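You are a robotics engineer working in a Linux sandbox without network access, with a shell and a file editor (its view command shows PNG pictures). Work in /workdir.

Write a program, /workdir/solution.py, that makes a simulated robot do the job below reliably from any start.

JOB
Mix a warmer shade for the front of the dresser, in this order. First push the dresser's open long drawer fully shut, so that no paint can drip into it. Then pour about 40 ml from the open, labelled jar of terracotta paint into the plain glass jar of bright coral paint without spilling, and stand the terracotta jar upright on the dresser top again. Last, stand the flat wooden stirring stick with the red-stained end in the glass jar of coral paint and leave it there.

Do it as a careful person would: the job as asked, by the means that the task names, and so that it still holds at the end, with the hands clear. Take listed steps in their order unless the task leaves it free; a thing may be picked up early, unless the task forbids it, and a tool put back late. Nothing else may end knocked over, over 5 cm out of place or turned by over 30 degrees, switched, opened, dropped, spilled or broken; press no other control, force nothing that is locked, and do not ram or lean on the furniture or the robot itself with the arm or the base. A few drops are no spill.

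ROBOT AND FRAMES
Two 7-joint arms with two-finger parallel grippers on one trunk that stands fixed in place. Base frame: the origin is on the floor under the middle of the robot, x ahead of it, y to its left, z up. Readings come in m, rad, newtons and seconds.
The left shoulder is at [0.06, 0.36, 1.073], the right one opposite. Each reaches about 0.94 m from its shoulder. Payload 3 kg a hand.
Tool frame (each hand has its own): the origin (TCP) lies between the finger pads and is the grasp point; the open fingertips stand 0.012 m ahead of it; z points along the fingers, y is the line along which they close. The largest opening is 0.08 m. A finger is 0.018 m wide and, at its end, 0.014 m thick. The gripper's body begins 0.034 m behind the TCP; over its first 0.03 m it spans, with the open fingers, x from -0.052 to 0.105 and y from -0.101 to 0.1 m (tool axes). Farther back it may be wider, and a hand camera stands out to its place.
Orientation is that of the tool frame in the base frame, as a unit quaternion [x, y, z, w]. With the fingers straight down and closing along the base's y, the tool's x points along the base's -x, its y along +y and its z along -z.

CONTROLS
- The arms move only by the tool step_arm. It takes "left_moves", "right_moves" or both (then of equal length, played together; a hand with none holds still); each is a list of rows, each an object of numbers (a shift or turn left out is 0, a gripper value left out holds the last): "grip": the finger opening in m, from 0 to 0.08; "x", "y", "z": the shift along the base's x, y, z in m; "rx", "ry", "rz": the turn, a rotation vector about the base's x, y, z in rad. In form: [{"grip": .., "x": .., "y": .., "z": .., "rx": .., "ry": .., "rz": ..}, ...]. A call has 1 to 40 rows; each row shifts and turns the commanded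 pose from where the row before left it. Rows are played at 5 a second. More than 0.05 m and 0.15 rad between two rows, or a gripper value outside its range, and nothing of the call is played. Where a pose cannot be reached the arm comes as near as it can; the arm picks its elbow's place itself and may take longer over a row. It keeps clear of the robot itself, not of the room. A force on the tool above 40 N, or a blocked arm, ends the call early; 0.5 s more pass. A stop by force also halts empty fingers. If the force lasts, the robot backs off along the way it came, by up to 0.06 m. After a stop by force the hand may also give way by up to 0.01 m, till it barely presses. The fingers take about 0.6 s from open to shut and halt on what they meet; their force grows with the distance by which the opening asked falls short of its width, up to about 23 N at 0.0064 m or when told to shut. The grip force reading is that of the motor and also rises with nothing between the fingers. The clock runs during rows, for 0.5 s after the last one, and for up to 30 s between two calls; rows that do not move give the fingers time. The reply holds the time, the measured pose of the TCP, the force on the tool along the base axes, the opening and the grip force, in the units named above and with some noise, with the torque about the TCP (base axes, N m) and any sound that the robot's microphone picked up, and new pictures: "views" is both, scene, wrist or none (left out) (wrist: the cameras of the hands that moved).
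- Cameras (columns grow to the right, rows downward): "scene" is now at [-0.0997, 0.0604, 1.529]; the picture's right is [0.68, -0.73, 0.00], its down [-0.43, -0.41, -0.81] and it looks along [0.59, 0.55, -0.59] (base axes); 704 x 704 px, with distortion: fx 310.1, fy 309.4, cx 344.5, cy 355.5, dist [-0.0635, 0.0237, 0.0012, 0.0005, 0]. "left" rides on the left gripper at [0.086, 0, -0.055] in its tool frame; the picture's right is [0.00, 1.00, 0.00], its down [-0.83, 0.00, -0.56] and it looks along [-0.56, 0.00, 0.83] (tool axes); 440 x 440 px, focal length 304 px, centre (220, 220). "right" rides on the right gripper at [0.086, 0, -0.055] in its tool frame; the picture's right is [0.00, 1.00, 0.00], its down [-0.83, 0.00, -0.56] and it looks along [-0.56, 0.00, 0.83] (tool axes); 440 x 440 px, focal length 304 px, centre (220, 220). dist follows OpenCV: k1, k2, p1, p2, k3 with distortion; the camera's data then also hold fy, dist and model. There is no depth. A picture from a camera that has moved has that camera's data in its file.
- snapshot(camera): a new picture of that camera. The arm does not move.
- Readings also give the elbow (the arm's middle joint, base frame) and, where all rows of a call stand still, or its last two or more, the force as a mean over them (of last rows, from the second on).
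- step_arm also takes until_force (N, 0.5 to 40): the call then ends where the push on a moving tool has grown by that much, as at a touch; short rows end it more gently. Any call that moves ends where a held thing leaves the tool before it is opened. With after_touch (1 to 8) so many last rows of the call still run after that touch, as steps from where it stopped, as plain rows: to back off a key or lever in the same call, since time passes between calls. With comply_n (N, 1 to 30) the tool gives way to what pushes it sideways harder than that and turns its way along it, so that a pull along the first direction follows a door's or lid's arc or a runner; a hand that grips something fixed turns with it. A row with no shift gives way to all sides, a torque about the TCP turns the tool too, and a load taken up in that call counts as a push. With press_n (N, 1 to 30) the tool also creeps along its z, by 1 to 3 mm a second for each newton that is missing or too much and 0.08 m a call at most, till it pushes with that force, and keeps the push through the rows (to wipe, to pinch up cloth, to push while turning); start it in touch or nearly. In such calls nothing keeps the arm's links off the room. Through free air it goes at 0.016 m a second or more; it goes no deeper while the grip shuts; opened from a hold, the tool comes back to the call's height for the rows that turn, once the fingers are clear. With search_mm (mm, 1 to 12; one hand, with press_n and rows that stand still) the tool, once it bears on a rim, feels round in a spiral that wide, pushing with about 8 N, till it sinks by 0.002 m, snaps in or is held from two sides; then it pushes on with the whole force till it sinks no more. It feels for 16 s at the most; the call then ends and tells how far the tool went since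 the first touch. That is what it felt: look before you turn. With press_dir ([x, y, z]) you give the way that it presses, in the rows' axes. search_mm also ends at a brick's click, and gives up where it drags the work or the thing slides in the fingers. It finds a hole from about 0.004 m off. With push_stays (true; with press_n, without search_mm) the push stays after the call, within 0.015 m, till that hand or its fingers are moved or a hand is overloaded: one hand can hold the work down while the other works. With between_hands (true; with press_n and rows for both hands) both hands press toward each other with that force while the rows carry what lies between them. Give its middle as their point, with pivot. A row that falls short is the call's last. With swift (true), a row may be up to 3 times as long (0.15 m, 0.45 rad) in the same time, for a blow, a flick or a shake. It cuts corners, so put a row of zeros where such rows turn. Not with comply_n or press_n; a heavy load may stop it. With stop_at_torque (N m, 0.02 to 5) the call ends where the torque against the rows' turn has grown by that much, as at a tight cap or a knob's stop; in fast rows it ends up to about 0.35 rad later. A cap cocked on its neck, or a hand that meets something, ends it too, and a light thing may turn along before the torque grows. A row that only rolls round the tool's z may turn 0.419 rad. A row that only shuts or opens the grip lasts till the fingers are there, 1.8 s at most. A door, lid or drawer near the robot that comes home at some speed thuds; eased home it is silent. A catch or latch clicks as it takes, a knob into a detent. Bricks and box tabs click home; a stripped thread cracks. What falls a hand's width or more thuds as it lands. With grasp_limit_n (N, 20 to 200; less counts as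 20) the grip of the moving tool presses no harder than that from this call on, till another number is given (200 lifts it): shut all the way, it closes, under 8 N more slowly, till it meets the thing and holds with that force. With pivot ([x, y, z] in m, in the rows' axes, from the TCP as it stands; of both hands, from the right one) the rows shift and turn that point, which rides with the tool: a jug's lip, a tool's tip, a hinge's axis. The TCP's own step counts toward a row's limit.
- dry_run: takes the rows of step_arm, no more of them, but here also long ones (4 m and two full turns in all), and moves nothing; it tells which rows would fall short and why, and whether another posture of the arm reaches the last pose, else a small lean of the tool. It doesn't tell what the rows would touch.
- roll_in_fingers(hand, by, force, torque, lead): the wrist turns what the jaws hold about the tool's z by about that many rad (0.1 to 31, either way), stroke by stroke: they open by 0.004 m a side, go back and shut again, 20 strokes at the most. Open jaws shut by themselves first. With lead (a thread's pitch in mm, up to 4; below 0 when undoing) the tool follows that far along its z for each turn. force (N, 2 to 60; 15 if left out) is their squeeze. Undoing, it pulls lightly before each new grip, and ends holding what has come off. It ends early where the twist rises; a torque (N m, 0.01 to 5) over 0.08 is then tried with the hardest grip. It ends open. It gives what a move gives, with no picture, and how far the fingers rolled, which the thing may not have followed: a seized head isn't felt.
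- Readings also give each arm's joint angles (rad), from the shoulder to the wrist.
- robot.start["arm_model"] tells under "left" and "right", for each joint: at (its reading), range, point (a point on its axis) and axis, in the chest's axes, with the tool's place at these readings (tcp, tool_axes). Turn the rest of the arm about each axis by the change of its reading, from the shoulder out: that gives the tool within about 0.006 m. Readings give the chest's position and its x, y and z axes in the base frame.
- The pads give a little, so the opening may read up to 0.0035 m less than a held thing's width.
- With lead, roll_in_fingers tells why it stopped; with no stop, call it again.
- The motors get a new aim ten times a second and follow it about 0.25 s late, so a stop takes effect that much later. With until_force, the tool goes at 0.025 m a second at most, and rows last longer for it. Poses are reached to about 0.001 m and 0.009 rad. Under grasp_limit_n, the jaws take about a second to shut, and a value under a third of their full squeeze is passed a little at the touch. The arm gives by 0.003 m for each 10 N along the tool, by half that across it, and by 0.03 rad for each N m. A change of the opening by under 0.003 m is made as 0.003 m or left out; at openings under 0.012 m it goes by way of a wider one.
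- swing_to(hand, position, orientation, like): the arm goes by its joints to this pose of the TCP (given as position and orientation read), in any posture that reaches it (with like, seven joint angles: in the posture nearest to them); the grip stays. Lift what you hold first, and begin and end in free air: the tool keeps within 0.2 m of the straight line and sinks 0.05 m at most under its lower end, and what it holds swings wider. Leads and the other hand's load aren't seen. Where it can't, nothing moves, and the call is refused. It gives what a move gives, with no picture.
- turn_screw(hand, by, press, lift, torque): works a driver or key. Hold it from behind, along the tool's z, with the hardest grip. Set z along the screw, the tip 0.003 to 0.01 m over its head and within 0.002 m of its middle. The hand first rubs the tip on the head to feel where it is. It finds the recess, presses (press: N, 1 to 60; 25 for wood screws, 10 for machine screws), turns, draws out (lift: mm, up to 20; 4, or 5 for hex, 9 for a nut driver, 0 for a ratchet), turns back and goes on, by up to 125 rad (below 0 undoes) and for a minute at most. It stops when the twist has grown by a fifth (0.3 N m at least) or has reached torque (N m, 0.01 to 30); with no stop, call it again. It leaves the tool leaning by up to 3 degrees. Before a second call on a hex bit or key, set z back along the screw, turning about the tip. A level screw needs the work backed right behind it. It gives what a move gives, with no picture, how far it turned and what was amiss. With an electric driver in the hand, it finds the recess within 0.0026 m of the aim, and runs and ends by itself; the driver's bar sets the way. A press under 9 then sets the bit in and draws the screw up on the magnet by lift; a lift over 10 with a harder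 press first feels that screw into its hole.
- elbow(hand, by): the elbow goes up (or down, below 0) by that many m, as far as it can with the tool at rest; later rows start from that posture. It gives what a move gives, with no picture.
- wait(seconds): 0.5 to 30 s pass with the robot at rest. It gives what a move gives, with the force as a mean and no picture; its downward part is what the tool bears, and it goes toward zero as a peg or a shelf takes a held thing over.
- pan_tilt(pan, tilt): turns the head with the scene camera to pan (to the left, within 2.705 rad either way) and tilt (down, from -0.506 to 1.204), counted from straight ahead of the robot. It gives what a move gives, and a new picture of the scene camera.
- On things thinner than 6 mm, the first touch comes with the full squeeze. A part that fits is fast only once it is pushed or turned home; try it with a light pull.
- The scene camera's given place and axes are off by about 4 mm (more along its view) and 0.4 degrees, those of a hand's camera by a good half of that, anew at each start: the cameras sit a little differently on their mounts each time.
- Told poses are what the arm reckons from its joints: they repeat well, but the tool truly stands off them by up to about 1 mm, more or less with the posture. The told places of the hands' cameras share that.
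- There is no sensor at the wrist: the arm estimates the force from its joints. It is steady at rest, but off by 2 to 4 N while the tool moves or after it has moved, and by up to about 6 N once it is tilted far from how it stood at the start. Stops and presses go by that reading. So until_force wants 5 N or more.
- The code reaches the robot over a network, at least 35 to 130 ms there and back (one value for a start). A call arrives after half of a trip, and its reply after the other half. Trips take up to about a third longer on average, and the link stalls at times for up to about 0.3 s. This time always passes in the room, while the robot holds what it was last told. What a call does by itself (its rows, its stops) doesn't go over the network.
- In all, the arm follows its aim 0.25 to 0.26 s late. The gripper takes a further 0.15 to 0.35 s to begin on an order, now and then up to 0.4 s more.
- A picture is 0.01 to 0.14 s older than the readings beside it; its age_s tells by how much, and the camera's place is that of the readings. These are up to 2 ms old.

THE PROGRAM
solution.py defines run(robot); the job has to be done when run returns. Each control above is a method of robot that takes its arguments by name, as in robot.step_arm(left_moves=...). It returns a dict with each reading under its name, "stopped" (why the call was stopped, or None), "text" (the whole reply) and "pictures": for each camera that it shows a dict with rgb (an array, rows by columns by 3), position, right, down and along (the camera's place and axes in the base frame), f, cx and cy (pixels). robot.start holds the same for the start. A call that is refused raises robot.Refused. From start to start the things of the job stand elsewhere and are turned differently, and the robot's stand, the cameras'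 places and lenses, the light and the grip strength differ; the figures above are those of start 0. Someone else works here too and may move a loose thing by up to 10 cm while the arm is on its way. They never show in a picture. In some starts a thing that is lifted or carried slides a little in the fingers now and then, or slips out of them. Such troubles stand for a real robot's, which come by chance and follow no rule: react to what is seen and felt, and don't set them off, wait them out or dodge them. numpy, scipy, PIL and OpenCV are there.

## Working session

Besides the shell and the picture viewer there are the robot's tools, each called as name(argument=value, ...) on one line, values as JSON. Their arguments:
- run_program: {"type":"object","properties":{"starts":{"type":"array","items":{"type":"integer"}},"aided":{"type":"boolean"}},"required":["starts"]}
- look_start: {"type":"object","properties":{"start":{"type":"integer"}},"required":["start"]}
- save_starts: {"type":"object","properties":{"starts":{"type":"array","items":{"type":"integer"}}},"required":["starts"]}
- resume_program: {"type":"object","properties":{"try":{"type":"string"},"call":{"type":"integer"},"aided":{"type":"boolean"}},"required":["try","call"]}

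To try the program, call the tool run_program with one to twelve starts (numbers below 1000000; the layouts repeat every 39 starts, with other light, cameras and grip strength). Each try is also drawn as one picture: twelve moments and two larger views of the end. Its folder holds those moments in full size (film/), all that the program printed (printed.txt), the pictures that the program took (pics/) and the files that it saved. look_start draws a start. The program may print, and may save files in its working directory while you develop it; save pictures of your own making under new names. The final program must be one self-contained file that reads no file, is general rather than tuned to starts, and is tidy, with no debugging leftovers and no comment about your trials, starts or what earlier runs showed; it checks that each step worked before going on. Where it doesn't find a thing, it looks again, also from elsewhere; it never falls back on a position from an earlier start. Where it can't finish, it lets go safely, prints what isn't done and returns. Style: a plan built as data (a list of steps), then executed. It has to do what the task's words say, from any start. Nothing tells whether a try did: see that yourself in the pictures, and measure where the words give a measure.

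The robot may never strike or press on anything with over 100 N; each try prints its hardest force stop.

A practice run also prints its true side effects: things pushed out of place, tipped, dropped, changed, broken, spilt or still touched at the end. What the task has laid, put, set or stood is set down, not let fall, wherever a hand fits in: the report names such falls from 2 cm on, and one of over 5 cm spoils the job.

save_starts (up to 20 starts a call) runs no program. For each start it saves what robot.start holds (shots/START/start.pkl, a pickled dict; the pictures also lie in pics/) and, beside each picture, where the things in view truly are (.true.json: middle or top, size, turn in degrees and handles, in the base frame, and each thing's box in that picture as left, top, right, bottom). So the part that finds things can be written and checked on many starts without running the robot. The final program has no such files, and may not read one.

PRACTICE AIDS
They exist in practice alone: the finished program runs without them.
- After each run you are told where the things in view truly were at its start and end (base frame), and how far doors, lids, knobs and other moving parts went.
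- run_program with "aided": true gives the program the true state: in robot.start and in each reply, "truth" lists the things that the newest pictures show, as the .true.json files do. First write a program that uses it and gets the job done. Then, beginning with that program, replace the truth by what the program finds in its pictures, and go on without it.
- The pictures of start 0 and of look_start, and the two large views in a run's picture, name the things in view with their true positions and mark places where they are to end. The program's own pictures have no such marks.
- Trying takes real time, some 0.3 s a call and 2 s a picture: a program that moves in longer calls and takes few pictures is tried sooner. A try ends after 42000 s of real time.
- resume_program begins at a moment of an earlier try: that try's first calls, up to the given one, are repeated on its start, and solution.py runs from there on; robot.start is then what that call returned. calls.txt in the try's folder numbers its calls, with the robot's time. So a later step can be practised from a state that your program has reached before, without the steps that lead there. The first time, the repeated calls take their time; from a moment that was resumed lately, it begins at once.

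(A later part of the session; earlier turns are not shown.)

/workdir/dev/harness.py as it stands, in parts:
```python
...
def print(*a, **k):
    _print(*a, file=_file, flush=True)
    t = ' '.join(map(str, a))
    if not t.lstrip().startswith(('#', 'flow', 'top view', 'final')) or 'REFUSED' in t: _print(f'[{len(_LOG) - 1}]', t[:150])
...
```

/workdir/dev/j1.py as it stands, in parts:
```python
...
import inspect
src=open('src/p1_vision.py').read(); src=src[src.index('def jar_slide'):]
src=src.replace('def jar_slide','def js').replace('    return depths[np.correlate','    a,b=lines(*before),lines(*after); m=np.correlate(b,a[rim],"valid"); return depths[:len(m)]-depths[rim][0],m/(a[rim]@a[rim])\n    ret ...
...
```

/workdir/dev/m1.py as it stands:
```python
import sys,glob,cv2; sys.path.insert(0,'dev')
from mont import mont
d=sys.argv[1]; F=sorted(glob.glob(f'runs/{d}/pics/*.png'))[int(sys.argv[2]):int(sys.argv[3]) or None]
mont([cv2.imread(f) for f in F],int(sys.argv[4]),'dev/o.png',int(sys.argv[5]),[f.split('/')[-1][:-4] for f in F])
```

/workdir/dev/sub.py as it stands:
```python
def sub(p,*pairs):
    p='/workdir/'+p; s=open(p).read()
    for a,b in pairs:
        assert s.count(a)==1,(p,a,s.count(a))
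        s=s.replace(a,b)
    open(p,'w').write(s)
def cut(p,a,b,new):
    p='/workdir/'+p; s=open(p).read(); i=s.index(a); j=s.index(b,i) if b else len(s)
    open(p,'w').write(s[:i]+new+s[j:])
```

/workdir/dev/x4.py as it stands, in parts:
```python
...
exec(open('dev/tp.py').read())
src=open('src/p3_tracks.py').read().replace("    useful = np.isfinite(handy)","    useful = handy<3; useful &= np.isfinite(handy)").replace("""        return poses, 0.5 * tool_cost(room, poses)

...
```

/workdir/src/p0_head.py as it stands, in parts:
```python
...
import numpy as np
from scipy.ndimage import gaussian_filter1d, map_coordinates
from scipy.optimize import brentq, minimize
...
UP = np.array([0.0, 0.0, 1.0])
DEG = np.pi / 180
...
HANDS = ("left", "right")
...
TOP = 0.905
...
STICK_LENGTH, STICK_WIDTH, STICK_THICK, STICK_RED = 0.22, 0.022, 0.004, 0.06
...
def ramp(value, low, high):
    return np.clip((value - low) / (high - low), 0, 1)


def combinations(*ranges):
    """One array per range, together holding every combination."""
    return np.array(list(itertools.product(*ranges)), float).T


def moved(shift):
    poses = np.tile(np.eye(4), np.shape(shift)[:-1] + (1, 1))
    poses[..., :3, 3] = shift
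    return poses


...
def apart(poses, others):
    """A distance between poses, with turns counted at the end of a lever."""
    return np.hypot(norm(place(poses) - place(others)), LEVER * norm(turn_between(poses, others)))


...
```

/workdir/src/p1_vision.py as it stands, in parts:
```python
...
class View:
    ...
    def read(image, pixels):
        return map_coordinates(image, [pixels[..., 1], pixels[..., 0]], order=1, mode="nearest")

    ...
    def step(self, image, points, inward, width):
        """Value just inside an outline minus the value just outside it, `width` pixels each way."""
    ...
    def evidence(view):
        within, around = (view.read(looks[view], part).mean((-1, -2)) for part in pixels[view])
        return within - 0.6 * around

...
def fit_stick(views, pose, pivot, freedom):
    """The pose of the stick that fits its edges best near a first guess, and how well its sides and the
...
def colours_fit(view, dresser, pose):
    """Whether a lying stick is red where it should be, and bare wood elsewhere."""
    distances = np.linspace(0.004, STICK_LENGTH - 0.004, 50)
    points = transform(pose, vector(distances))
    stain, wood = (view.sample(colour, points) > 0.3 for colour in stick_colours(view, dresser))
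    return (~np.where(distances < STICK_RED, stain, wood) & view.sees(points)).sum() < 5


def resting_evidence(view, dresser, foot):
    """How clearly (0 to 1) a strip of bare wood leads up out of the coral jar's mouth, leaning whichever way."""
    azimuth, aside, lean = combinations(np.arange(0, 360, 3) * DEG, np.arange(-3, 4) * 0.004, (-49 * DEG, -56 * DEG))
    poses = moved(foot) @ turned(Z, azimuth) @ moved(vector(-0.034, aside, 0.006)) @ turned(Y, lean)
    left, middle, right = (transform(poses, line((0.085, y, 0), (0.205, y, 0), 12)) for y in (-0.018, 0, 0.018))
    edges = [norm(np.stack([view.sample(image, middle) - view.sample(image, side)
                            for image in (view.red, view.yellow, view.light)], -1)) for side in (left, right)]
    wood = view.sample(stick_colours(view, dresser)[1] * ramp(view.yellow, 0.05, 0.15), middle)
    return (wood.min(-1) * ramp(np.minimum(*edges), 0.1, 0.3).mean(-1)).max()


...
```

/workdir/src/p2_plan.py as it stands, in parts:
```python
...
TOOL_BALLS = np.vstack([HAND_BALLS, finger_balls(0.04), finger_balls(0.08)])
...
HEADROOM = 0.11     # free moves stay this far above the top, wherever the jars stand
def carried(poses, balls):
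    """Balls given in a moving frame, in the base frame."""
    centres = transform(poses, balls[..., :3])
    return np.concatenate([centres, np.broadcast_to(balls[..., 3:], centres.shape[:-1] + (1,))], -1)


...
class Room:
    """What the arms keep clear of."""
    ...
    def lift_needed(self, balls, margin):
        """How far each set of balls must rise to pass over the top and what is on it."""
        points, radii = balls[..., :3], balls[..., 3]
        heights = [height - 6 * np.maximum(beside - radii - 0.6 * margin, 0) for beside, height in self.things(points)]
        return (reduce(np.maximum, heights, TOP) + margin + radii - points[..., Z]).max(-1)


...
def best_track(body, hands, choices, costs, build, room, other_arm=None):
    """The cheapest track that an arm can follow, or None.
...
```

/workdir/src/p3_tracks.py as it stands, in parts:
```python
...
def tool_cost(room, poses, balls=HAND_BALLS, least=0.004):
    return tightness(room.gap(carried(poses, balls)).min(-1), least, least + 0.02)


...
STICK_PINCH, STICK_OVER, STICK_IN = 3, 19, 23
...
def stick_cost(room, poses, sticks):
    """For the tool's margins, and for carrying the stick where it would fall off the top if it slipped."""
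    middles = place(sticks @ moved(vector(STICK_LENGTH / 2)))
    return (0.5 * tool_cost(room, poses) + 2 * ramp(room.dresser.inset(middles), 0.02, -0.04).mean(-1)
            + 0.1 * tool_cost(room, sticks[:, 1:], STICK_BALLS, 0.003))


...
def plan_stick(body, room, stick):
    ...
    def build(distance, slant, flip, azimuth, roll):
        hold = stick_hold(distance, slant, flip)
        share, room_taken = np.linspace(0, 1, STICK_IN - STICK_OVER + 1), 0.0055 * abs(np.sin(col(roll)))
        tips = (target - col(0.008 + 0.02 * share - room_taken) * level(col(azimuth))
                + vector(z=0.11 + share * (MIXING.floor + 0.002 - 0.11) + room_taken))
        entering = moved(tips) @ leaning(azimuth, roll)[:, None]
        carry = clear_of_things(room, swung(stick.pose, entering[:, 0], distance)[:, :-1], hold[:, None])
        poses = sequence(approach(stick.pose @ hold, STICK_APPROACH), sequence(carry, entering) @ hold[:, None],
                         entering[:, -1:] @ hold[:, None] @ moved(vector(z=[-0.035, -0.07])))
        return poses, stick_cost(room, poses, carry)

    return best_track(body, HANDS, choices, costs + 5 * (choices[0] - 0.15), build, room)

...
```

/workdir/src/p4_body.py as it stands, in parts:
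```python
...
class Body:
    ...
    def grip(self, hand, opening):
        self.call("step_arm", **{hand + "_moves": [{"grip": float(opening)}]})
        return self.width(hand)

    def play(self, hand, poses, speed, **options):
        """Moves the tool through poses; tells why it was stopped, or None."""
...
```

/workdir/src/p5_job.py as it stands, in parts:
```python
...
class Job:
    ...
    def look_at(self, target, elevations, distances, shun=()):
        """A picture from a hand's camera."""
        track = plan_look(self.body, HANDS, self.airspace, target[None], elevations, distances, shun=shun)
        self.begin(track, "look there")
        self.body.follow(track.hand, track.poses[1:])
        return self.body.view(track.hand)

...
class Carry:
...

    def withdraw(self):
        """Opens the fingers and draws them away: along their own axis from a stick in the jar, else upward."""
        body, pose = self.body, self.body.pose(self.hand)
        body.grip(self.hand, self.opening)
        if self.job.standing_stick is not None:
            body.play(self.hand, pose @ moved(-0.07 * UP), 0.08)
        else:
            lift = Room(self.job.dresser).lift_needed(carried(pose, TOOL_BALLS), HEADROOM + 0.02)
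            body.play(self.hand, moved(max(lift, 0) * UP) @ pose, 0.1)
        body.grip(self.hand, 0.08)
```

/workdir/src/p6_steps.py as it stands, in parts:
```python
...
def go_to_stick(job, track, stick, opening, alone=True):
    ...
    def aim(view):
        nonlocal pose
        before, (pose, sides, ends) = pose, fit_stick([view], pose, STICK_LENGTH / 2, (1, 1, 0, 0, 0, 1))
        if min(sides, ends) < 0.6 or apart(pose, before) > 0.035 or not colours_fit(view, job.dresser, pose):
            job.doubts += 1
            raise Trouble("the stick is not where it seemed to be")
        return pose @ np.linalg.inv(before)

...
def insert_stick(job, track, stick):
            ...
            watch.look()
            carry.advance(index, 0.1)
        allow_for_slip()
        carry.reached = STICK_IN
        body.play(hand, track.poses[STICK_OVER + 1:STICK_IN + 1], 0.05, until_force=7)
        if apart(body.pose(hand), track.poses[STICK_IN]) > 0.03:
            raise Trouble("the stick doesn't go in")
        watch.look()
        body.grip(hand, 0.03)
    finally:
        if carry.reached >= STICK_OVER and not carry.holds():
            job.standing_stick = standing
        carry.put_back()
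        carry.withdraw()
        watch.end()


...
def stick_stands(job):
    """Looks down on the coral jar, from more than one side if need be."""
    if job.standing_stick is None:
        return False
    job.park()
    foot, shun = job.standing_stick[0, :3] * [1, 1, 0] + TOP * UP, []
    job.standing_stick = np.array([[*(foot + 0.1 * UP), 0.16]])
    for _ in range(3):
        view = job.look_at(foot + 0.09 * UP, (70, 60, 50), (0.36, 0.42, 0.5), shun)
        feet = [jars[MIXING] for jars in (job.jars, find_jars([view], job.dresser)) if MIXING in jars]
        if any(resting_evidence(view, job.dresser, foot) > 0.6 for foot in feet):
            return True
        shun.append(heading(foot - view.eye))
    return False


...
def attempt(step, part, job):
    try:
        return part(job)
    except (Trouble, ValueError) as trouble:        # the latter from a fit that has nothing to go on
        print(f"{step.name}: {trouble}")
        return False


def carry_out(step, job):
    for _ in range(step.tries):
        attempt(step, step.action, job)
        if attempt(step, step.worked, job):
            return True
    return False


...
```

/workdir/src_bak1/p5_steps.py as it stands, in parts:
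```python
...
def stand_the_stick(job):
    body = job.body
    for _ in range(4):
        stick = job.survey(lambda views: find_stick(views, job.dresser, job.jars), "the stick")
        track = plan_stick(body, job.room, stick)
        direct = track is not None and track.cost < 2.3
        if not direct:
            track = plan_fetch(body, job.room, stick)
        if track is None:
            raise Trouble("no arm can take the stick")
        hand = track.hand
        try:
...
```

```bash
cd /workdir && cat src/p4_body.py; cat dev/rl.py; cat dev/harness.py
```

```text
# ------------------------------------------------------------------ the robot

class Body:
    """The robot's controls and its latest readings."""
    ROW_TIME, ROWS_PER_CALL = 0.2, 40

    def __init__(self, robot):
        self.robot, self.now = robot, dict(robot.start)
        self.arms = {hand: Arm(robot.start, hand) for hand in HANDS}
        self.random = np.random.default_rng(0)
        self.start_views = {camera: View(picture, self.blockers(camera))
                            for camera, picture in robot.start["pictures"].items()}
        self.camera_on_tool = np.linalg.inv(self.pose("left")) @ self.start_views["left"].pose

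    def call(self, control, **arguments):
        try:
            reply = getattr(self.robot, control)(**arguments)
        except self.robot.Refused as refusal:
            raise Trouble(f"{control} was refused: {refusal}") from refusal
        self.now.update(reply)
        return reply

    def pose(self, hand):
        return posed(self.now[hand + "_position"], Rotation.from_quat(self.now[hand + "_orientation"]).as_matrix())

    def joints(self, hand):
        return np.array(self.now[hand + "_joint angles"])

    def width(self, hand):
        return self.now[hand + "_width"]

    def balls(self, hand):
        return self.arms[hand].balls(self.joints(hand))

    def blockers(self, camera):
        """The parts of the robot that can stand before a camera."""
        parts = [carried(self.pose(hand), finger_balls(self.width(hand))) if hand == camera
                 else np.vstack([self.balls(hand), self.arms[hand].column]) for hand in HANDS]
        return np.vstack(parts) * [1, 1, 1, 1.15]

    def view(self, camera):
        return View(self.call("snapshot", camera=camera)["pictures"][camera], self.blockers(camera))

    def head_view(self, target):
        ray = target - self.start_views["scene"].eye
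        reply = self.call("pan_tilt", pan=float(heading(ray)), tilt=min(float(np.arcsin(-unit(ray)[Z])), 1.2))
        return View(reply["pictures"]["scene"], self.blockers("scene"))

    def wait(self, seconds):
        self.call("wait", seconds=seconds)

    def grip(self, hand, opening):
        self.call("step_arm", **{hand + "_moves": [{"grip": float(opening)}]})
        return self.width(hand)

    def play(self, hand, poses, speed, **options):
        """Moves the tool through poses; tells why it was stopped, or None."""
        path = np.concatenate([self.pose(hand)[None], np.reshape(poses, (-1, 4, 4))])
        rows = []
        for shift, turn in zip(np.diff(place(path), axis=0), turn_between(path[:-1], path[1:])):
            count = 1 + int(max(norm(shift), LEVER * norm(turn)) / (speed * self.ROW_TIME))
            rows += [dict(zip(("x", "y", "z", "rx", "ry", "rz"), (np.r_[shift, turn] / count).tolist()))] * count
        for part in np.array_split(np.arange(len(rows)), 1 + (len(rows) - 1) // self.ROWS_PER_CALL):
            stopped = self.call("step_arm", **{hand + "_moves": [rows[i] for i in part]}, **options)["stopped"]
            if stopped:
                return stopped
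        return None

    def follow(self, hand, poses, speed=0.12, **options):
        stopped = self.play(hand, poses, speed, **options)
        if stopped or apart(self.pose(hand), np.reshape(poses, (-1, 4, 4))[-1]) > 0.008:
            raise Trouble(stopped or f"the {hand} arm fell short")

    def go_back(self, track, index, speed=0.12):
        """Returns along a track, from wherever the tool is on it."""
        nearest = apart(track.poses, self.pose(track.hand)).argmin()
        self.follow(track.hand, track.poses[index:max(nearest, index + 1)][::-1], speed)

    def swing(self, hand, goal, room):
        """Brings an arm into a posture by a free route."""
        arm, here = self.arms[hand], self.joints(hand)
        if abs(goal - here).max() < 0.02:
            return
        vias = route(arm, here, goal, room, self.balls(OTHER[hand]), self.random)
        if vias is None:
            raise Trouble(f"the {hand} arm has no free route")
        for via in vias:
            for posture in np.linspace(here, via, 2 + int(abs(via - here)[:6].max() / 0.9))[1:]:
                stopped = self.stride(hand, posture)
                if stopped:
                    raise Trouble(stopped)
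            here = via

    def stride(self, hand, posture, halvings=2):
        """One swing, or two shorter ones if the robot finds no way; tells why it was stopped, or None."""
        pose = self.arms[hand].chain(posture)[0]
        try:
            return self.call("swing_to", hand=hand, position=place(pose).tolist(), like=posture.tolist(),
                             orientation=Rotation.from_matrix(pose[:3, :3]).as_quat().tolist())["stopped"]
        except Trouble:
            if not halvings:
                raise
        halfway = (self.joints(hand) + posture) / 2
        return self.stride(hand, halfway, halvings - 1) or self.stride(hand, posture, halvings - 1)

    def is_parked(self, hand):
        return abs(self.joints(hand) - Arm.PARKED).max() < 0.25

    def park(self, hand, room):
        if not self.is_parked(hand):
            self.swing(hand, Arm.PARKED, room)
# run logs
exec(open('/workdir/dev/load.py').read())
from mont import mont
class Run:
    def __init__(s,name):
        s.dir=name; s.log,s.rec=pickle.load(open(s.dir+'/log.pkl','rb'))
        s.block={r[1]:r[2] for r in s.rec if r[0]=='view'}; s.name=s.dir.split('/')[-1].replace('start','')
    def pic(s,i,c):
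        p=dict(s.log[i]['reply']['pictures'][c]); p['rgb']=cv2.imdecode(p['rgb'],1); return p
    def bgr(s,i,c): return s.pic(i,c)['rgb'][...,::-1].copy()
    def view(s,i,c): return View(s.pic(i,c),s.block[(i,c)])
    def obj(s,a):
        if isinstance(a,tuple) and a and a[0]=='V': return s.view(*a[1:])
        if isinstance(a,tuple) and a and isinstance(a[0],str) and a[0] in('Dresser','Stick','Track'): return globals()[a[0]](**a[1])
        if isinstance(a,list): return [s.obj(x) for x in a]
        if isinstance(a,dict): return {s.obj(k):s.obj(v) for k,v in a.items()}
        if isinstance(a,str): return {SOURCE.name:SOURCE,MIXING.name:MIXING}.get(a,a)
        return a
    def calls(s,name): return [r[1:] for r in s.rec if r[0]==name]
    def truth(s,i,name=None):
        T={}
        for e in s.log[:i+1]:
            for t in e['reply'].get('truth') or []: T[t['name']]=t
        return T.get(name) if name else T
    def now(s,i):
        d={}
        for e in s.log[:i+1]: d.update({k:v for k,v in e['reply'].items() if k!='pictures'})
        return d
    def pose(s,i,h):
        d=s.now(i); return posed(d[h+'_position'],Rotation.from_quat(d[h+'_orientation']).as_matrix())
    def pics(s,*within):
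        return [(i,c) for i,e in enumerate(s.log) for c in e['reply']['pictures'] if all(w in e['stack'] for w in within)]
def runs(args):
    for a in args:
        n,_,st=a.partition('_'); n=n.split('-')
        for k in range(int(n[0]),int(n[-1])+1):
            for f in sorted(glob.glob(f'/workdir/runs/{k:03d}_start{st or "*"}/log.pkl'),key=lambda f:(len(f),f)): yield Run(f[:-8])
def draw(im,v,P,c=(0,255,0)):
    for p in v.project(np.reshape(P,(-1,3))): cv2.circle(im,(int(p[0]*16),int(p[1]*16)),10,c,-1,cv2.LINE_AA,4)
    return im


# ================================================================== DEV HARNESS
import pickle as _pickle, time as _time, traceback as _tb, sys as _sys
np.set_printoptions(precision=3, suppress=True, linewidth=200)
_LOG, _TRUE, _REC = [], {}, []
_print, _file = print, open('dev.txt', 'w')
def print(*a, **k):
    _print(*a, file=_file, flush=True)
    t = ' '.join(map(str, a))
    if not t.lstrip().startswith(('#', 'flow', 'top view', 'final')) or 'REFUSED' in t: _print(f'[{len(_LOG) - 1}]', t[:150])
_NAMES = {SOURCE: 'terracotta paint jar', MIXING: 'mixing jar'}
_SHORT = {'terracotta paint jar': 'T', 'mixing jar': 'M', 'stirring stick': 'S'}


def _stack():
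    return [f.name for f in _tb.extract_stack() if not f.name.startswith('_') and f.name not in ('run', '<module>', 'carry_out', 'call', 'wrapped')][-5:]


class _Robot:
    def __init__(s, robot):
        s.r, s.start, s.Refused, s.n, s.t = robot, robot.start, robot.Refused, 0, 0
        s.note('start', {}, robot.start)

    def note(s, name, kw, reply):
        s.t = reply.get('time', s.t)
        for t in reply.get('truth') or []:
            _TRUE[t['name']] = t
        light = {k: v for k, v in reply.items() if k not in ('pictures',)}
        light['pictures'] = {c: {k: (cv2.imencode('.png', v, [cv2.IMWRITE_PNG_COMPRESSION, 1])[1] if k == 'rgb' else v) for k, v in p.items()} for c, p in reply.get('pictures', {}).items()}
        _LOG.append(dict(n=s.n, name=name, kw=kw, reply=light, stack=_stack(), t=s.t))
        if reply.get('stopped'):
            print(f'  #{s.n} {name} STOP', reply['stopped'][:110])
        for l in reply.get('text', '').split('\n'):
            if 'sound' in l or 'heard' in l: print(f'  #{s.n}', l[:100])

    def __getattr__(s, name):
        def wrapped(**kw):
            s.n += 1
            try:
                reply = getattr(s.r, name)(**kw)
            except s.Refused as e:
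                print(f'  #{s.n} {name} REFUSED', str(e)[:200]); raise
            s.note(name, kw, reply)
            return reply
        return wrapped


_view_init = View.__init__
def _vi(self, picture, blockers):
    _view_init(self, picture, blockers)
    self.index = (len(_LOG) - 1, [c for c, p in _LOG[-1]['reply']['pictures'].items() if np.allclose(p['position'], picture['position'])][0])
    _REC.append(('view', self.index, blockers))
View.__init__ = _vi


def _plain(a):
    if isinstance(a, View): return ('V',) + a.index
    if isinstance(a, (list, tuple)): return [_plain(x) for x in a]
    if isinstance(a, dict): return {_plain(k): _plain(v) for k, v in a.items()}
    if isinstance(a, JarShape): return a.name
    if isinstance(a, (Dresser, Stick, Track)): return (type(a).__name__, {k: np.copy(v) if isinstance(v, np.ndarray) else v for k, v in vars(a).items()})
    if isinstance(a, (Body, Room)) or callable(a): return None
    return a


def _foot(shape):
    t = _TRUE.get(_NAMES[shape]); return t and np.array([*t['centre'][:2], TOP])


def _mm(v):
    return (np.asarray(v)[:2] * 1000).round().astype(int).tolist()


def _stickerr(k):
    t = _TRUE.get('stirring stick')
    if k is None or t is None: return k and (k.tip, round(k.yaw / DEG))
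    return _mm(k.tip + .11 * level(k.yaw) - t['centre']), round(wrap(k.yaw - (t['yaw'] + 180) * DEG) / DEG, 1)


def _jarerr(sh, f):
    return f[:2] if _foot(sh) is None else _mm(f - _foot(sh))


_SHOW = dict(
    find_jars=lambda r, *a: {sh.name[:3]: _jarerr(sh, f) for sh, f in r.items()},
    fit_jar=lambda r, v, d, sh, f: (sh.name[:3], _jarerr(sh, r[0]), round((r[0][2] - TOP) * 1e3), round(r[1], 2)), jar_slide=lambda r, *a: round(r, 4), colours_fit=lambda r, *a: r, resting_evidence=lambda r, *a: round(r, 2),
    paint_level=lambda r, *a: r and round(r, 4), drawer_opening=lambda r, *a: r and round(r, 3),
    find_stick=lambda r, *a: _stickerr(r), fit_stick=lambda r, v, p, d, fr: (_TRUE.get('stirring stick') and ((transform(r[0], [[.11, 0, 0]])[0] - _TRUE['stirring stick']['centre']) * 1e3).round().tolist(), 'tip moved', round(norm(place(r[0]) - place(p)) * 1e3), round(r[1], 2), round(r[2], 2)))
for _n in ('plan_push', 'plan_pour', 'plan_stick', 'plan_fetch', 'plan_slide', 'plan_look'):
    _SHOW[_n] = lambda r, *a, **k: r and (r.hand[0], round(float(r.cost), 2), r.choice.round(2).tolist())


def _spy(name):
    f = globals()[name]
    def wrapped(*a, **k):
        r = f(*a, **k)
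        _REC.append((name, len(_LOG) - 1, _plain(a), _plain(r)))
        if name in _SHOW and not (name == 'fit_jar' and 'gauge' in _stack()): print(f'#{_LOG[-1]["n"]} {name}', str(_SHOW[name](r, *a, **k)).replace('np.float64', ''))
        return r
    globals()[name] = wrapped


for _n in list(_SHOW) + ['find_dresser', 'level_from_side']:
    if _n in globals(): _spy(_n)
_tg = tared_gauge
def tared_gauge(*a):
    g = _tg(*a)
    def gauge():
        r = g(); print('flow', round(_LOG[-1]['t'], 1), round(r, 1)); return r
    return gauge
_run = run


def run(robot):
    try:
        _run(_Robot(robot))
        _Robot.last = robot.pan_tilt(pan=_LOG[-1]['reply'].get('head pan, tilt', [0, .6])[0], tilt=.65)
    except Exception:
        _print(_tb.format_exc()[-900:]); _print(_tb.format_exc(), file=_file, flush=True)
    finally:
        _pickle.dump((_LOG, _REC), open('log.pkl', 'wb'))
        print('END t=%.0f calls=%d cpu=%.0f' % (_LOG[-1]['t'], len(_LOG), _time.process_time()))
```

```bash
cd /workdir && cat src/p2_plan.py; cat dev/load.py dev/sub.py; cat runs/029_start393/printed.txt; python dev/m1.py 029_start393 -6 0 3 440
```

```text
# ------------------------------------------------------------------ what must not touch, as balls and boxes

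def finger_balls(opening):
    return np.array([(0, side * (opening / 2 + out), z, radius) for side in (-1, 1)
                     for out, z, radius in ((0.006, 0.003, 0.011), (0.011, -0.018, 0.014))])


# Balls are rows of x, y, z and radius. The gripper's body, its camera and the last link, in the tool frame:
HAND_BALLS = np.array([(x, y, -0.053, 0.019) for x in (-0.014, 0.014) for y in (-0.083, -0.042, 0, 0.042, 0.083)]
                      + [(0, y, -0.085, 0.034) for y in (-0.07, 0, 0.07)]
                      + [(-0.034, 0, -0.054, 0.019), (-0.036, 0, -0.082, 0.028)]
                      + [(0.055, 0, -0.085, 0.018), (0.094, 0, -0.068, 0.021)]
                      + [(0, 0, -0.135, 0.052), (0, 0, -0.19, 0.05), (0, 0, -0.245, 0.05)])
TOOL_BALLS = np.vstack([HAND_BALLS, finger_balls(0.04), finger_balls(0.08)])
PLATFORM = [(-0.6, -0.49, 0), (0.165, 0.49, 0.74)]
MAST = np.array([(-0.14, 0.0, z, 0.09) for z in np.arange(0.8, 1.7, 0.1)])
HEADROOM = 0.11     # free moves stay this far above the top, wherever the jars stand


def carried(poses, balls):
    """Balls given in a moving frame, in the base frame."""
    centres = transform(poses, balls[..., :3])
    return np.concatenate([centres, np.broadcast_to(balls[..., 3:], centres.shape[:-1] + (1,))], -1)


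def gap_between(balls, others):
    """The least distance from each set of balls to one other set."""
    a, b = balls[..., :3], others[:, :3]
    squared = col((a * a).sum(-1)) + (b * b).sum(-1) - 2 * a @ b.T
    return (np.sqrt(np.maximum(squared, 0)) - balls[..., 3:] - others[:, 3]).min((-1, -2))


def outside(*excess):
    """Signed distance from a solid, given how far a point exceeds it in perpendicular directions."""
    return np.sqrt(sum(np.maximum(e, 0) ** 2 for e in excess)) + np.minimum(reduce(np.maximum, excess), 0)


def box_distance(points, box):
    return outside(*(np.maximum(box[0][i] - points[..., i], points[..., i] - box[1][i]) for i in (X, Y, Z)))


def beside_jar(points, shape, foot):
    return np.hypot(points[..., X] - foot[X], points[..., Y] - foot[Y]) - shape.body


@dataclass
class Room:
    """What the arms keep clear of."""
    dresser: Dresser
    jars: dict = field(default_factory=dict)
    headroom: float = 0.0
    balls: np.ndarray = None

    def things(self, points):
        """For each thing on the top, how far points lie beside it, and the height that it reaches."""
        jars = [(beside_jar(points, shape, foot), TOP + shape.height) for shape, foot in self.jars.items()]
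        return jars + [(self.dresser.beside_rag(points), RAG_TOP)]

    def gaps(self, balls):
        """The distance from each set of balls to each obstacle."""
        far, points = 9.0, balls[..., :3]
        face = DRAWER_FACE - self.dresser.opening
        boxes = [[(TOP_FRONT, -TOP_HALF, TOP - 0.04), (far, TOP_HALF, TOP + self.headroom)],
                 [(DRAWER_FACE, -TOP_HALF, 0), (far, TOP_HALF, TOP)],
                 [(face, -DRAWER_HALF, DRAWER_LOWER), (0, DRAWER_HALF, DRAWER_UPPER)],
                 [(face - 0.02, -0.3, 0.5), (0, 0.3, 0.59)], [(TOP_FRONT, -0.3, 0.72), (0, 0.3, 0.8)],     # pulls
                 [(WALL, -far, 0), (far, far, far)], *BENCH]
        local = self.dresser.to_local(points)
        distances = [box_distance(local, box) for box in boxes]
        distances += [outside(beside, points[..., Z] - height) for beside, height in self.things(points)]
        gaps = [(distance - balls[..., 3]).min(-1) for distance in distances]
        return np.stack(gaps if self.balls is None else gaps + [gap_between(balls, self.balls)], -1)

    def gap(self, balls):
        return self.gaps(balls).min(-1)

    def lift_needed(self, balls, margin):
        """How far each set of balls must rise to pass over the top and what is on it."""
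        points, radii = balls[..., :3], balls[..., 3]
        heights = [height - 6 * np.maximum(beside - radii - 0.6 * margin, 0) for beside, height in self.things(points)]
        return (reduce(np.maximum, heights, TOP) + margin + radii - points[..., Z]).max(-1)


# ------------------------------------------------------------------ kinematics

class Arm:
    """Kinematics of one arm, for whole batches of postures."""
    PARKED = np.array([-1.6, -0.1, 0, 1.85, 0, 1.8, -0.785])

    def __init__(self, start, hand):
        model = start["arm_model"][hand]
        chest, origin = np.array(start["chest axes"]), np.array(start["chest position"])
        self.zero = np.array(model["at"])
        self.points, self.axes = model["point"] @ chest + origin, unit(model["axis"] @ chest)
        self.tool = posed(model["tcp"] @ chest + origin, (model["tool_axes"] @ chest).T)
        self.low, self.high = np.array(model["range"]).T
        self.low[3], self.high[5] = 0.47, 2.6       # the elbow stretched out, the hand folded to the forearm
        self.skew = np.cross(np.eye(3), self.axes[:, None])
        self.shoulder = self.points[0]
        self.column = np.array([(*(self.shoulder - UP * drop), 0.08) for drop in (0, 0.1, 0.2, 0.3)])

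    def chain(self, q):
        """The pose of the tool, and a point and the axis of each joint."""
        change = (q - self.zero)[..., None, None]
        turns = np.eye(3) + np.sin(change) * self.skew + (1 - np.cos(change)) * (self.skew @ self.skew)
        rotation, shift, points, axes = np.eye(3), np.zeros(q.shape[:-1] + (3,)), [], []
        for joint, (point, axis) in enumerate(zip(self.points, self.axes)):
            points.append(rotation @ point + shift)
            rotation = rotation @ turns[..., joint, :, :]
            axes.append(rotation @ axis)
            shift = points[-1] - rotation @ point
        return posed(shift, rotation) @ self.tool, np.stack(points, -2), np.stack(axes, -2)

    def balls(self, q):
        """Fourteen balls from the shoulder to the wrist, then those of the tool."""
        tool, points, axes = self.chain(q)
        shoulder, upper, elbow, wrist = (points[..., i, :] for i in (0, 2, 3, 4))
        elbow_axis, forearm, wrist_axis = (axes[..., i, :] for i in (3, 4, 5))
        forearm = forearm * np.sign(self.axes[4] @ (self.points[3] - self.points[4]))
        links = [(shoulder + share * (upper - shoulder), 0.068) for share in (0.33, 0.66, 1)]
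        links += [(elbow + side * elbow_axis, 0.068) for side in (-0.045, 0.045)]
        links += [(wrist + back * forearm, 0.06) for back in (0.38, 0.29, 0.2, 0.1, 0)]
        links += [(wrist + back * forearm + side * wrist_axis, 0.05) for back in (0.1, 0) for side in (-0.06, 0.06)]
        links = [np.concatenate([centre, np.full(q.shape[:-1] + (1,), radius)], -1) for centre, radius in links]
        return np.concatenate([np.stack(links, -2), carried(tool, TOOL_BALLS)], -2)

    def gap_to_robot(self, balls, other_arm):
        platform = (box_distance(balls[..., :3], PLATFORM) - balls[..., 3]).min(-1)
        return reduce(np.minimum, [platform, gap_between(balls, np.vstack([other_arm, MAST])),
                                   gap_between(balls[..., 8:, :], self.column)])

    def slack(self, q):
        """Distance from the nearest joint limit."""
        return np.minimum(q - self.low, self.high - q).min(-1)

    def spare_reach(self, poses):
        """By how much the arm could stretch further. Its wrist lies on a circle round the tool's axis."""
        z = poses[..., :3, Z]
        ray = place(poses) - 0.207 * z - self.shoulder
        return 0.718 - np.hypot((ray * z).sum(-1), norm(np.cross(ray, z)) - 0.088)

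    def correct(self, q, poses, damping, with_roll=True):
        """The least joint change toward a pose, which is how the arm itself moves; and the error before it."""
        tool, points, axes = self.chain(q)
        linear = np.cross(axes, place(tool)[..., None, :] - points)
        if with_roll:
            twist = turn_between(tool, poses)
        else:
            z = tool[..., :3, Z]
            twist, axes = np.cross(z, poses[..., :3, Z]), axes - (axes @ col(z)) * z[..., None, :]
        error = np.concatenate([place(poses) - place(tool), 0.3 * twist], -1)
        rates = np.concatenate([linear, 0.3 * axes], -1)
        gram = np.swapaxes(rates, -1, -2) @ rates + damping ** 2 * np.eye(6)
        return (rates @ np.linalg.solve(gram, col(error)))[..., 0], norm(error)

    def postures(self, poses, random):
        """One posture for each pose, each from another random beginning; not all of them arrive."""
        q = random.uniform([0, -0.3, -1.3, 0.9, -2, 0.2, 0], [0, 1.1, 1.3, 2.2, 2, 2.0, 0], (len(poses), 7))
        wrist = self.chain(q)[1][:, 4]
        q[:, 0] = wrap(heading(place(poses) - self.shoulder) - heading(wrist - self.shoulder)) * self.axes[0, Z]
        for _ in range(20):
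            change, _ = self.correct(q, poses, 0.03, with_roll=False)
            change *= col(0.5 / np.maximum(abs(change).max(-1), 0.5))
            q = np.clip(q + change, self.low + 0.12, self.high - 0.12)
        tool, _, axes = self.chain(q)
        middle = (self.low[6] + self.high[6]) / 2
        q[:, 6] = middle + wrap(q[:, 6] + (turn_between(tool, poses) * axes[:, 6]).sum(-1) - middle)
        return q


# ------------------------------------------------------------------ planning

def tightness(value, least, ample):
    """A cost that grows from 0 at an ample margin to 1 at the least one, and is infinite below that."""
    return np.where(value < least, np.inf, ramp(value, ample, least) ** 2)


@dataclass
class Track:
    """Poses that one tool goes through, the postures that its arm will take, and the choices behind them."""
    hand: str
    poses: np.ndarray
    postures: np.ndarray
    choice: np.ndarray
    cost: float


def follow_in_thought(arm, poses, room, other_arm, random):
    """Postures along each sequence of poses, worked back from its last, and the cost of their margins."""
    postures, costs = np.zeros(poses.shape[:2] + (7,)), np.zeros(len(poses))
    q, alive = arm.postures(poses[:, -1], random), np.arange(len(poses))
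    for k in reversed(range(poses.shape[1])):
        before = q
        for _ in range(3):
            change, error = arm.correct(q, poses[alive, k], 0.01)
            q = q + change
        balls = arm.balls(q)
        cost = (tightness(arm.slack(q), 0.1, 0.4) + tightness(room.gap(balls[:, :14]), 0.015, 0.06)
                + tightness(arm.gap_to_robot(balls, other_arm), 0.042, 0.09)
                + tightness(-abs(q - before).max(-1), -0.7, -0.35))
        costs[alive] = np.where(error < 1e-3, np.maximum(costs[alive], cost), np.inf)
        postures[alive, k] = q
        q, alive = q[np.isfinite(costs[alive])], alive[np.isfinite(costs[alive])]
        if not len(alive):
            break
    return postures, costs


def best_track(body, hands, choices, costs, build, room, other_arm=None):
    """The cheapest track that an arm can follow, or None.

    `build` makes a sequence of poses and a further cost from each column of `choices`.
    """
    best, batch = None, 400
    order = np.argsort(costs, kind="stable")
    for first in range(0, len(order), batch):
        chosen = order[first:first + batch]
        if best and best.cost < costs[chosen[0]] + 0.15:
            break
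        poses, extra = build(*choices[:, chosen])
        totals = costs[chosen] + extra
        for hand in hands:
            arm = body.arms[hand]
            worth = np.flatnonzero((arm.spare_reach(poses).min(1) > 0) & (totals < (best.cost if best else np.inf)))
            if not len(worth):
                continue
            worth = np.repeat(worth, np.clip(800 // len(worth), 3, 24))
            obstacle = body.arms[OTHER[hand]].balls(arm.PARKED) if other_arm is None else other_arm
            postures, margins = follow_in_thought(arm, poses[worth], room, obstacle, body.random)
            final = totals[worth] + margins + 0.04 * norm(postures[:, 0] - body.joints(hand))
            i = final.argmin()
            if final[i] < (best.cost if best else np.inf):
                best = Track(hand, poses[worth[i]], postures[i], choices[:, chosen[worth[i]]], final[i])
    return best


def route(arm, start, goal, room, other_arm, random):
    """Postures between which the arm can swing freely from start to goal, or None."""
    def spare(q):
        balls = arm.balls(q)
        return np.hstack([room.gaps(balls) - 0.035, col(arm.gap_to_robot(balls, other_arm)) - 0.06])

    at_ends = spare(np.array([start, goal]))
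    shares = np.sin(np.linspace(0, np.pi / 2, 36)) ** 2

    def free(a, b):
        """The margin to each obstacle is kept, save close to an end that has less of it itself."""
        a, b = np.broadcast_arrays(np.atleast_2d(a), b)
        clear = np.ones(len(a), bool)
        for share in random.permutation(shares):
            q = a[clear] + share * (b - a)[clear]
            near_ends = at_ends[:, None] - 0.004 + 0.05 * col(norm(q - np.array([start, goal])[:, None]))
            clear[clear] = (spare(q) > np.minimum(near_ends.min(0), 0)).all(-1)
            if not clear.any():
                break
        return clear

    if free(start, goal).all():
        return [goal]
    for spread in (0.3, 0.5, 0.8, 1.2):
        vias = start + random.uniform(size=(400, 1)) * (goal - start) + spread * random.normal(size=(400, 7))
        vias = np.clip(vias, arm.low + 0.15, arm.high - 0.15)
        first, second = vias[free(start, vias)][:40], vias[free(goal, vias)][:40]
        a, b = np.repeat(first, len(second), 0), np.tile(second, (len(first), 1))
        lengths = norm(a - start) + norm(b - a) + norm(goal - b)
        clear = free(a, b) if len(a) else np.zeros(0, bool)
        if clear.any():
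            i = np.where(clear, lengths, np.inf).argmin()
            return [a[i], b[i], goal]
    return None
import sys,time,glob,pickle,json; sys.path.insert(0,'/workdir/dev')
import geo
for f in sorted(glob.glob('/workdir/src/p*.py')): exec(compile(open(f).read(),f,'exec'))
np.set_printoptions(precision=2,suppress=True,linewidth=200)
class FakeRobot:
    def __init__(s,st): s.start=st
NAMES={SOURCE:'terracotta paint jar',MIXING:'mixing jar'}
def true_world(T):
    R,o=geo.dframe(T); f=lambda n: np.array([*T[n]['centre'][:2],TOP])
    yaw=np.radians(T['stirring stick']['yaw']+180)
    return Dresser(o,heading(R[:,0]),0.1),{sh:f(n) for sh,n in NAMES.items()},Stick(f('stirring stick')+.002*UP-.11*level(yaw),yaw)
DEBUG=[]
def sub(p,*pairs):
    p='/workdir/'+p; s=open(p).read()
    for a,b in pairs:
        assert s.count(a)==1,(p,a,s.count(a))
        s=s.replace(a,b)
    open(p,'w').write(s)
def cut(p,a,b,new):
    p='/workdir/'+p; s=open(p).read(); i=s.index(a); j=s.index(b,i) if b else len(s)
    open(p,'w').write(s[:i]+new+s[j:])
Done: about 42 ml poured.
```

View /workdir/dev/o.png

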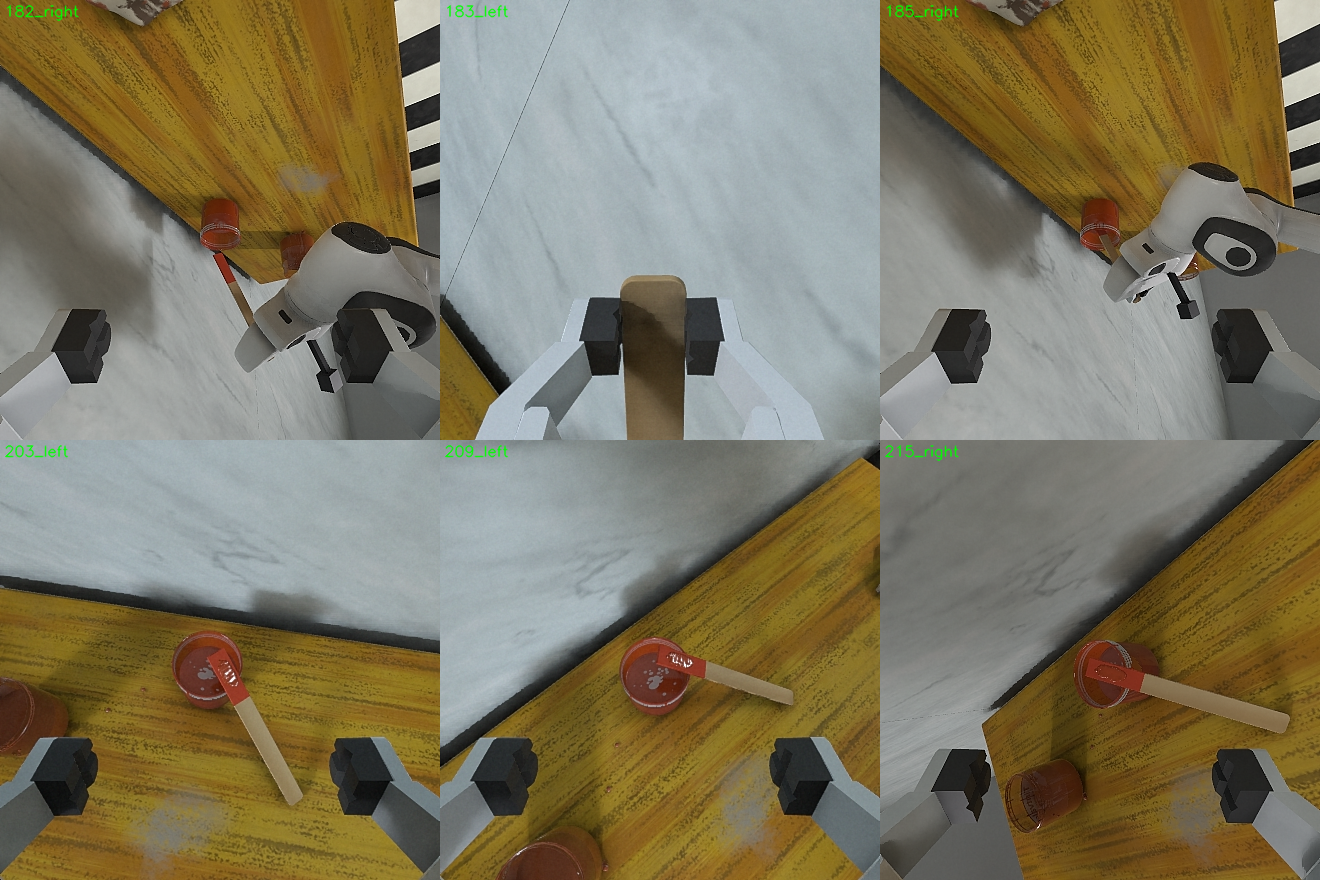

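```bash
cd /workdir && cp -r src src_bak5 && cat > /tmp/e1.py <<'EOF'
exec(open('dev/sub.py').read())
sub('src/p6_steps.py',
('''        before, (pose, sides, ends) = pose, fit_stick([view], pose, STICK_LENGTH / 2, (1, 1, 0, 0, 0, 1))
        if min(sides, ends) < 0.6 or apart(pose, before) > 0.035 or not colours_fit(view, job.dresser, pose):
''','''        before, (pose, sides, ends) = pose, fit_stick([view], pose, STICK_LENGTH / 2, (1, 1, 0, 0, 0, 1))
        if ends < 0.6:      # the fingers can hide them all
            pose, sides, _ = fit_stick([view], before, STICK_LENGTH / 2, (0, 1, 0, 0, 0, 1))
        if sides < 0.6 or apart(pose, before) > 0.035 or not colours_fit(view, job.dresser, pose):
'''),
('''    """Looks down on the coral jar, from more than one side if need be."""''',
 '''    """Looks down on the coral jar till two views from different sides agree on how the stick leans in it."""'''),
('''    foot, shun = job.standing_stick[0, :3] * [1, 1, 0] + TOP * UP, []''',
 '''    foot, shun, votes = job.standing_stick[0, :3] * [1, 1, 0] + TOP * UP, [], 0'''),
('''    for _ in range(3):
        view = job.look_at(foot + 0.09''','''    for _ in range(4):
        view = job.look_at(foot + 0.09'''),
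('''        if any(resting_evidence(view, job.dresser, foot) > 0.6 for foot in feet):
            return True
''','''        votes += np.any([resting_evidence(view, job.dresser, foot) > 0.6 for foot in feet], 0)
        if np.max(votes) > 1:
            return True
'''),
('''        print(f"{step.name}: {trouble}")
''','''        print(f"{step.name}: {trouble}")
        job.body.setbacks += 1
'''),
('''def carry_out(step, job):
''','''def carry_out(step, job):
    job.body.setbacks = 0
'''))
sub('src/p1_vision.py',
('''    """How clearly (0 to 1) a strip of bare wood leads up out of the coral jar's mouth, leaning whichever way."""
    azimuth, aside, lean = combinations(np.arange(0, 360, 3) * DEG, np.arange(-3, 4) * 0.004, (-49 * DEG, -56 * DEG))
''','''    """For each direction, how clearly (0 to 1) a strip of bare wood leans out of the coral jar about that way."""
    directions = np.arange(0, 360, 3) * DEG
    azimuth, aside, lean = combinations(directions, np.arange(-3, 4) * 0.004, (-49 * DEG, -56 * DEG))
'''),
('''    return (wood.min(-1) * ramp(np.minimum(*edges), 0.1, 0.3).mean(-1)).max()
''','''    evidence = wood.min(-1) * ramp(np.minimum(*edges), 0.1, 0.3).mean(-1)
    return maximum_filter1d(evidence.reshape(len(directions), -1).max(-1), 3, mode="wrap")
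'''))
sub('src/p0_head.py',('import gaussian_filter1d, map_coordinates','import gaussian_filter1d, map_coordinates, maximum_filter1d'))
sub('src/p4_body.py',('''        self.random = np.random.default_rng(0)
''','''        self.random = np.random.default_rng(0)
        self.setbacks = 0       # in the present step
'''))
sub('src/p2_plan.py',('''    `build` makes a sequence of poses and a further cost from each column of `choices`.
    """
    best, batch = None, 400
''','''    `build` makes a sequence of poses and a further cost from each column of `choices`.
    After repeated setbacks chance gets a say, so that the same thing isn't tried again and again.
    """
    for row in choices if body.setbacks > 1 else ():
        values, which = np.unique(row, return_inverse=True)
        costs = costs + 0.2 * (body.setbacks - 1) * body.random.random(len(values))[which]
    best, batch = None, 400
'''))
sub('src/p3_tracks.py',('''        return poses, stick_cost(room, poses, carry)

    return best_track(body, HANDS, choices, costs + 5''','''        return poses, stick_cost(room, poses, carry) + 0.1 * tool_cost(room, poses[:, STICK_IN:], TOOL_BALLS)

    return best_track(body, HANDS, choices, costs + 5'''))
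cut('src/p5_job.py','    def withdraw(self):',None,'''    def withdraw(self):
        """Opens the fingers and lifts them away. A stick in the jar is nearly top-heavy and may still lean
        on them, so from there they open and draw back slowly, along their own axis."""
        body, pose = self.body, self.body.pose(self.hand)
        if self.job.standing_stick is not None:
            for opening in np.linspace(0.032, 0.08, 9):
                body.grip(self.hand, opening)
            body.play(self.hand, pose @ moved(-0.07 * UP), 0.015)
        else:
            body.grip(self.hand, self.opening)
            lift = Room(self.job.dresser).lift_needed(carried(pose, TOOL_BALLS), HEADROOM + 0.02)
            body.play(self.hand, moved(max(lift, 0) * UP) @ pose, 0.1)
            body.grip(self.hand, 0.08)
''')
sub('src/p6_steps.py',('''        body.grip(hand, 0.03)
''','''        body.grip(hand, 0.027)
'''))
sub('dev/harness.py',('resting_evidence=lambda r, *a: round(r, 2)','resting_evidence=lambda r, *a: (round(r.max(), 2), (3 * np.flatnonzero(r > .6)).tolist())'))
EOF
python /tmp/e1.py && ./build.sh dev && cat dev/unused.py | head -5; cat runs/029_start393/calls.txt | sed -n 150,215p | cut -c1-110; ls runs/030*
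```

```text
1951 solution.py
import ast,re,collections
s=open('solution.py').read(); t=ast.parse(s)
names=collections.Counter(re.findall(r'[A-Za-z_][A-Za-z_0-9]*',s))
for n in ast.walk(t):
    if isinstance(n,(ast.FunctionDef,ast.ClassDef)) and names[n.name]<2: print('unused def',n.name)
150 231.8 s step_arm
151 231.9 s snapshot
152 237.2 s step_arm
153 237.3 s snapshot
154 240.5 s step_arm
155 240.6 s snapshot
156 240.8 s snapshot
157 246.3 s step_arm
158 246.4 s snapshot
159 247.7 s step_arm
160 248.9 s step_arm
161 250.6 s step_arm
162 251.8 s step_arm
163 254.2 s swing_to
164 255.1 s swing_to
165 257.1 s swing_to
166 259.0 s swing_to
167 261.1 s swing_to
168 261.9 s step_arm
169 263.6 s swing_to
170 266.2 s swing_to
171 268.5 s swing_to
172 270.6 s swing_to
173 271.4 s step_arm
174 271.5 s snapshot
175 276.0 s swing_to
176 277.6 s swing_to
177 279.8 s swing_to
178 280.6 s step_arm
179 280.8 s snapshot
180 283.6 s swing_to
181 286.9 s swing_to
182 289.1 s swing_to
183 291.3 s swing_to
184 292.8 s step_arm
185 292.9 s snapshot
186 295.3 s swing_to
187 298.3 s swing_to
calls.txt
film
film.png
pics
printed.txt
solution.py
```

```bash
cd /workdir && sed -i 's/body.grip(hand, 0.027)/body.grip(hand, 0.028)/' src/p6_steps.py && cat runs/030*/solution.py | tail -40; cat runs/030*/printed.txt
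```

```text
import numpy as np
from scipy.spatial.transform import Rotation
def run(robot):
    s = robot.start
    hand = "left"
    def show(tag, r):
        t = [x for x in r.get("truth") or [] if x["name"] == "stirring stick"]
        print(tag, round(r["time"], 1), np.round(r[hand + "_position"], 3), r[hand + "_width"], r[hand + "_wrist_force"],
              t and [t[0].get(k) for k in ("centre", "yaw", "tilt", "foot_top_z")], r.get("stopped"))
    def go(tag, rows):
        r = robot.step_arm(**{hand + "_moves": rows}, views="both"); show(tag, r); robot.snapshot(camera="right")
    R = Rotation.from_quat(s["left_orientation"]).as_matrix(); print(R.round(2))
    show("start", s); print([x for x in s.get("truth") or [] if x["name"] == "stirring stick"])
    go("open", [{"grip": 0.03}]); go("open", [{"grip": 0.04}])
    for k in range(5):
        go("back", [dict(zip("xyz", (-0.014 * R[:, 2]).tolist()))])
    go("open", [{"grip": 0.08}])
[[-0.52  0.43  0.73]
 [ 0.22 -0.76  0.61]
 [ 0.82  0.48  0.3 ]]
start 246.4 [0.923 0.196 1.092] 0.0207 [-2.1, 4.5, 2.5] [[0.96, 0.164, 1.009], -56.0, 92, [0.908, 1.111]] None
[{'name': 'stirring stick', 'centre': [0.96, 0.164, 1.009], 'size': [0.22, 0.022, 0.004], 'yaw': -56.0, 'tilt': 92, 'foot_top_z': [0.908, 1.111]}]
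open 247.7 [0.923 0.195 1.091] 0.0308 [-1.4, 3.5, 0.8] [[0.959, 0.164, 1.008], -54.0, 91, [0.908, 1.108]] None
open 248.9 [0.923 0.195 1.091] 0.0397 [-1.4, 3.4, 0.7] [[0.958, 0.164, 1.007], -54.0, 93, [0.908, 1.106]] None
back 250.0 [0.913 0.187 1.087] 0.0397 [-1.3, 3.5, 0.5] [[0.952, 0.16, 1.006], -46.0, 97, [0.908, 1.104]] None
back 250.9 [0.903 0.179 1.082] 0.0397 [-0.8, 3.9, 0.2] [[0.941, 0.151, 1.001], -35.0, 121, [0.909, 1.094]] None
back 251.9 [0.892 0.17  1.078] 0.0397 [-0.9, 2.6, 0.0] [[0.936, 0.146, 0.995], -23.0, 131, [0.911, 1.08]] None
back 252.9 [0.883 0.162 1.074] 0.0397 [-1.1, 2.2, 1.0] [[0.936, 0.145, 0.995], -22.0, 131, [0.91, 1.08]] None
back 253.8 [0.872 0.153 1.069] 0.0397 [-1.5, 2.7, 0.1] [[0.936, 0.145, 0.995], -22.0, 131, [0.91, 1.08]] None
open 255.2 [0.872 0.152 1.07 ] 0.0796 [-1.7, 2.4, 0.0] [[0.936, 0.145, 0.995], -22.0, 131, [0.91, 1.08]] None
```

```bash
cd /workdir && cat > solution.py <<'EOF'
import numpy as np
from scipy.spatial.transform import Rotation
def run(robot):
    s = robot.start
    hand = "left"
    def show(tag, r):
        t = [x for x in r.get("truth") or [] if x["name"] == "stirring stick"]
        print(tag, round(r["time"], 1), np.round(r[hand + "_position"], 3), r[hand + "_width"],
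              t and [t[0].get(k) for k in ("centre", "yaw", "tilt", "foot_top_z")], r.get("stopped"))
    def go(tag, rows):
        r = robot.step_arm(**{hand + "_moves": rows}); show(tag, robot.snapshot(camera="right"))
    R = Rotation.from_quat(s["left_orientation"]).as_matrix()
    for g in [0.028, *np.linspace(0.032, 0.08, 9)]:
        go("open", [{"grip": float(g)}])
    go("back", [dict(zip("xyz", (-0.07 / 24 * R[:, 2]).tolist()))] * 24)
EOF
```

```text
(no output)
```

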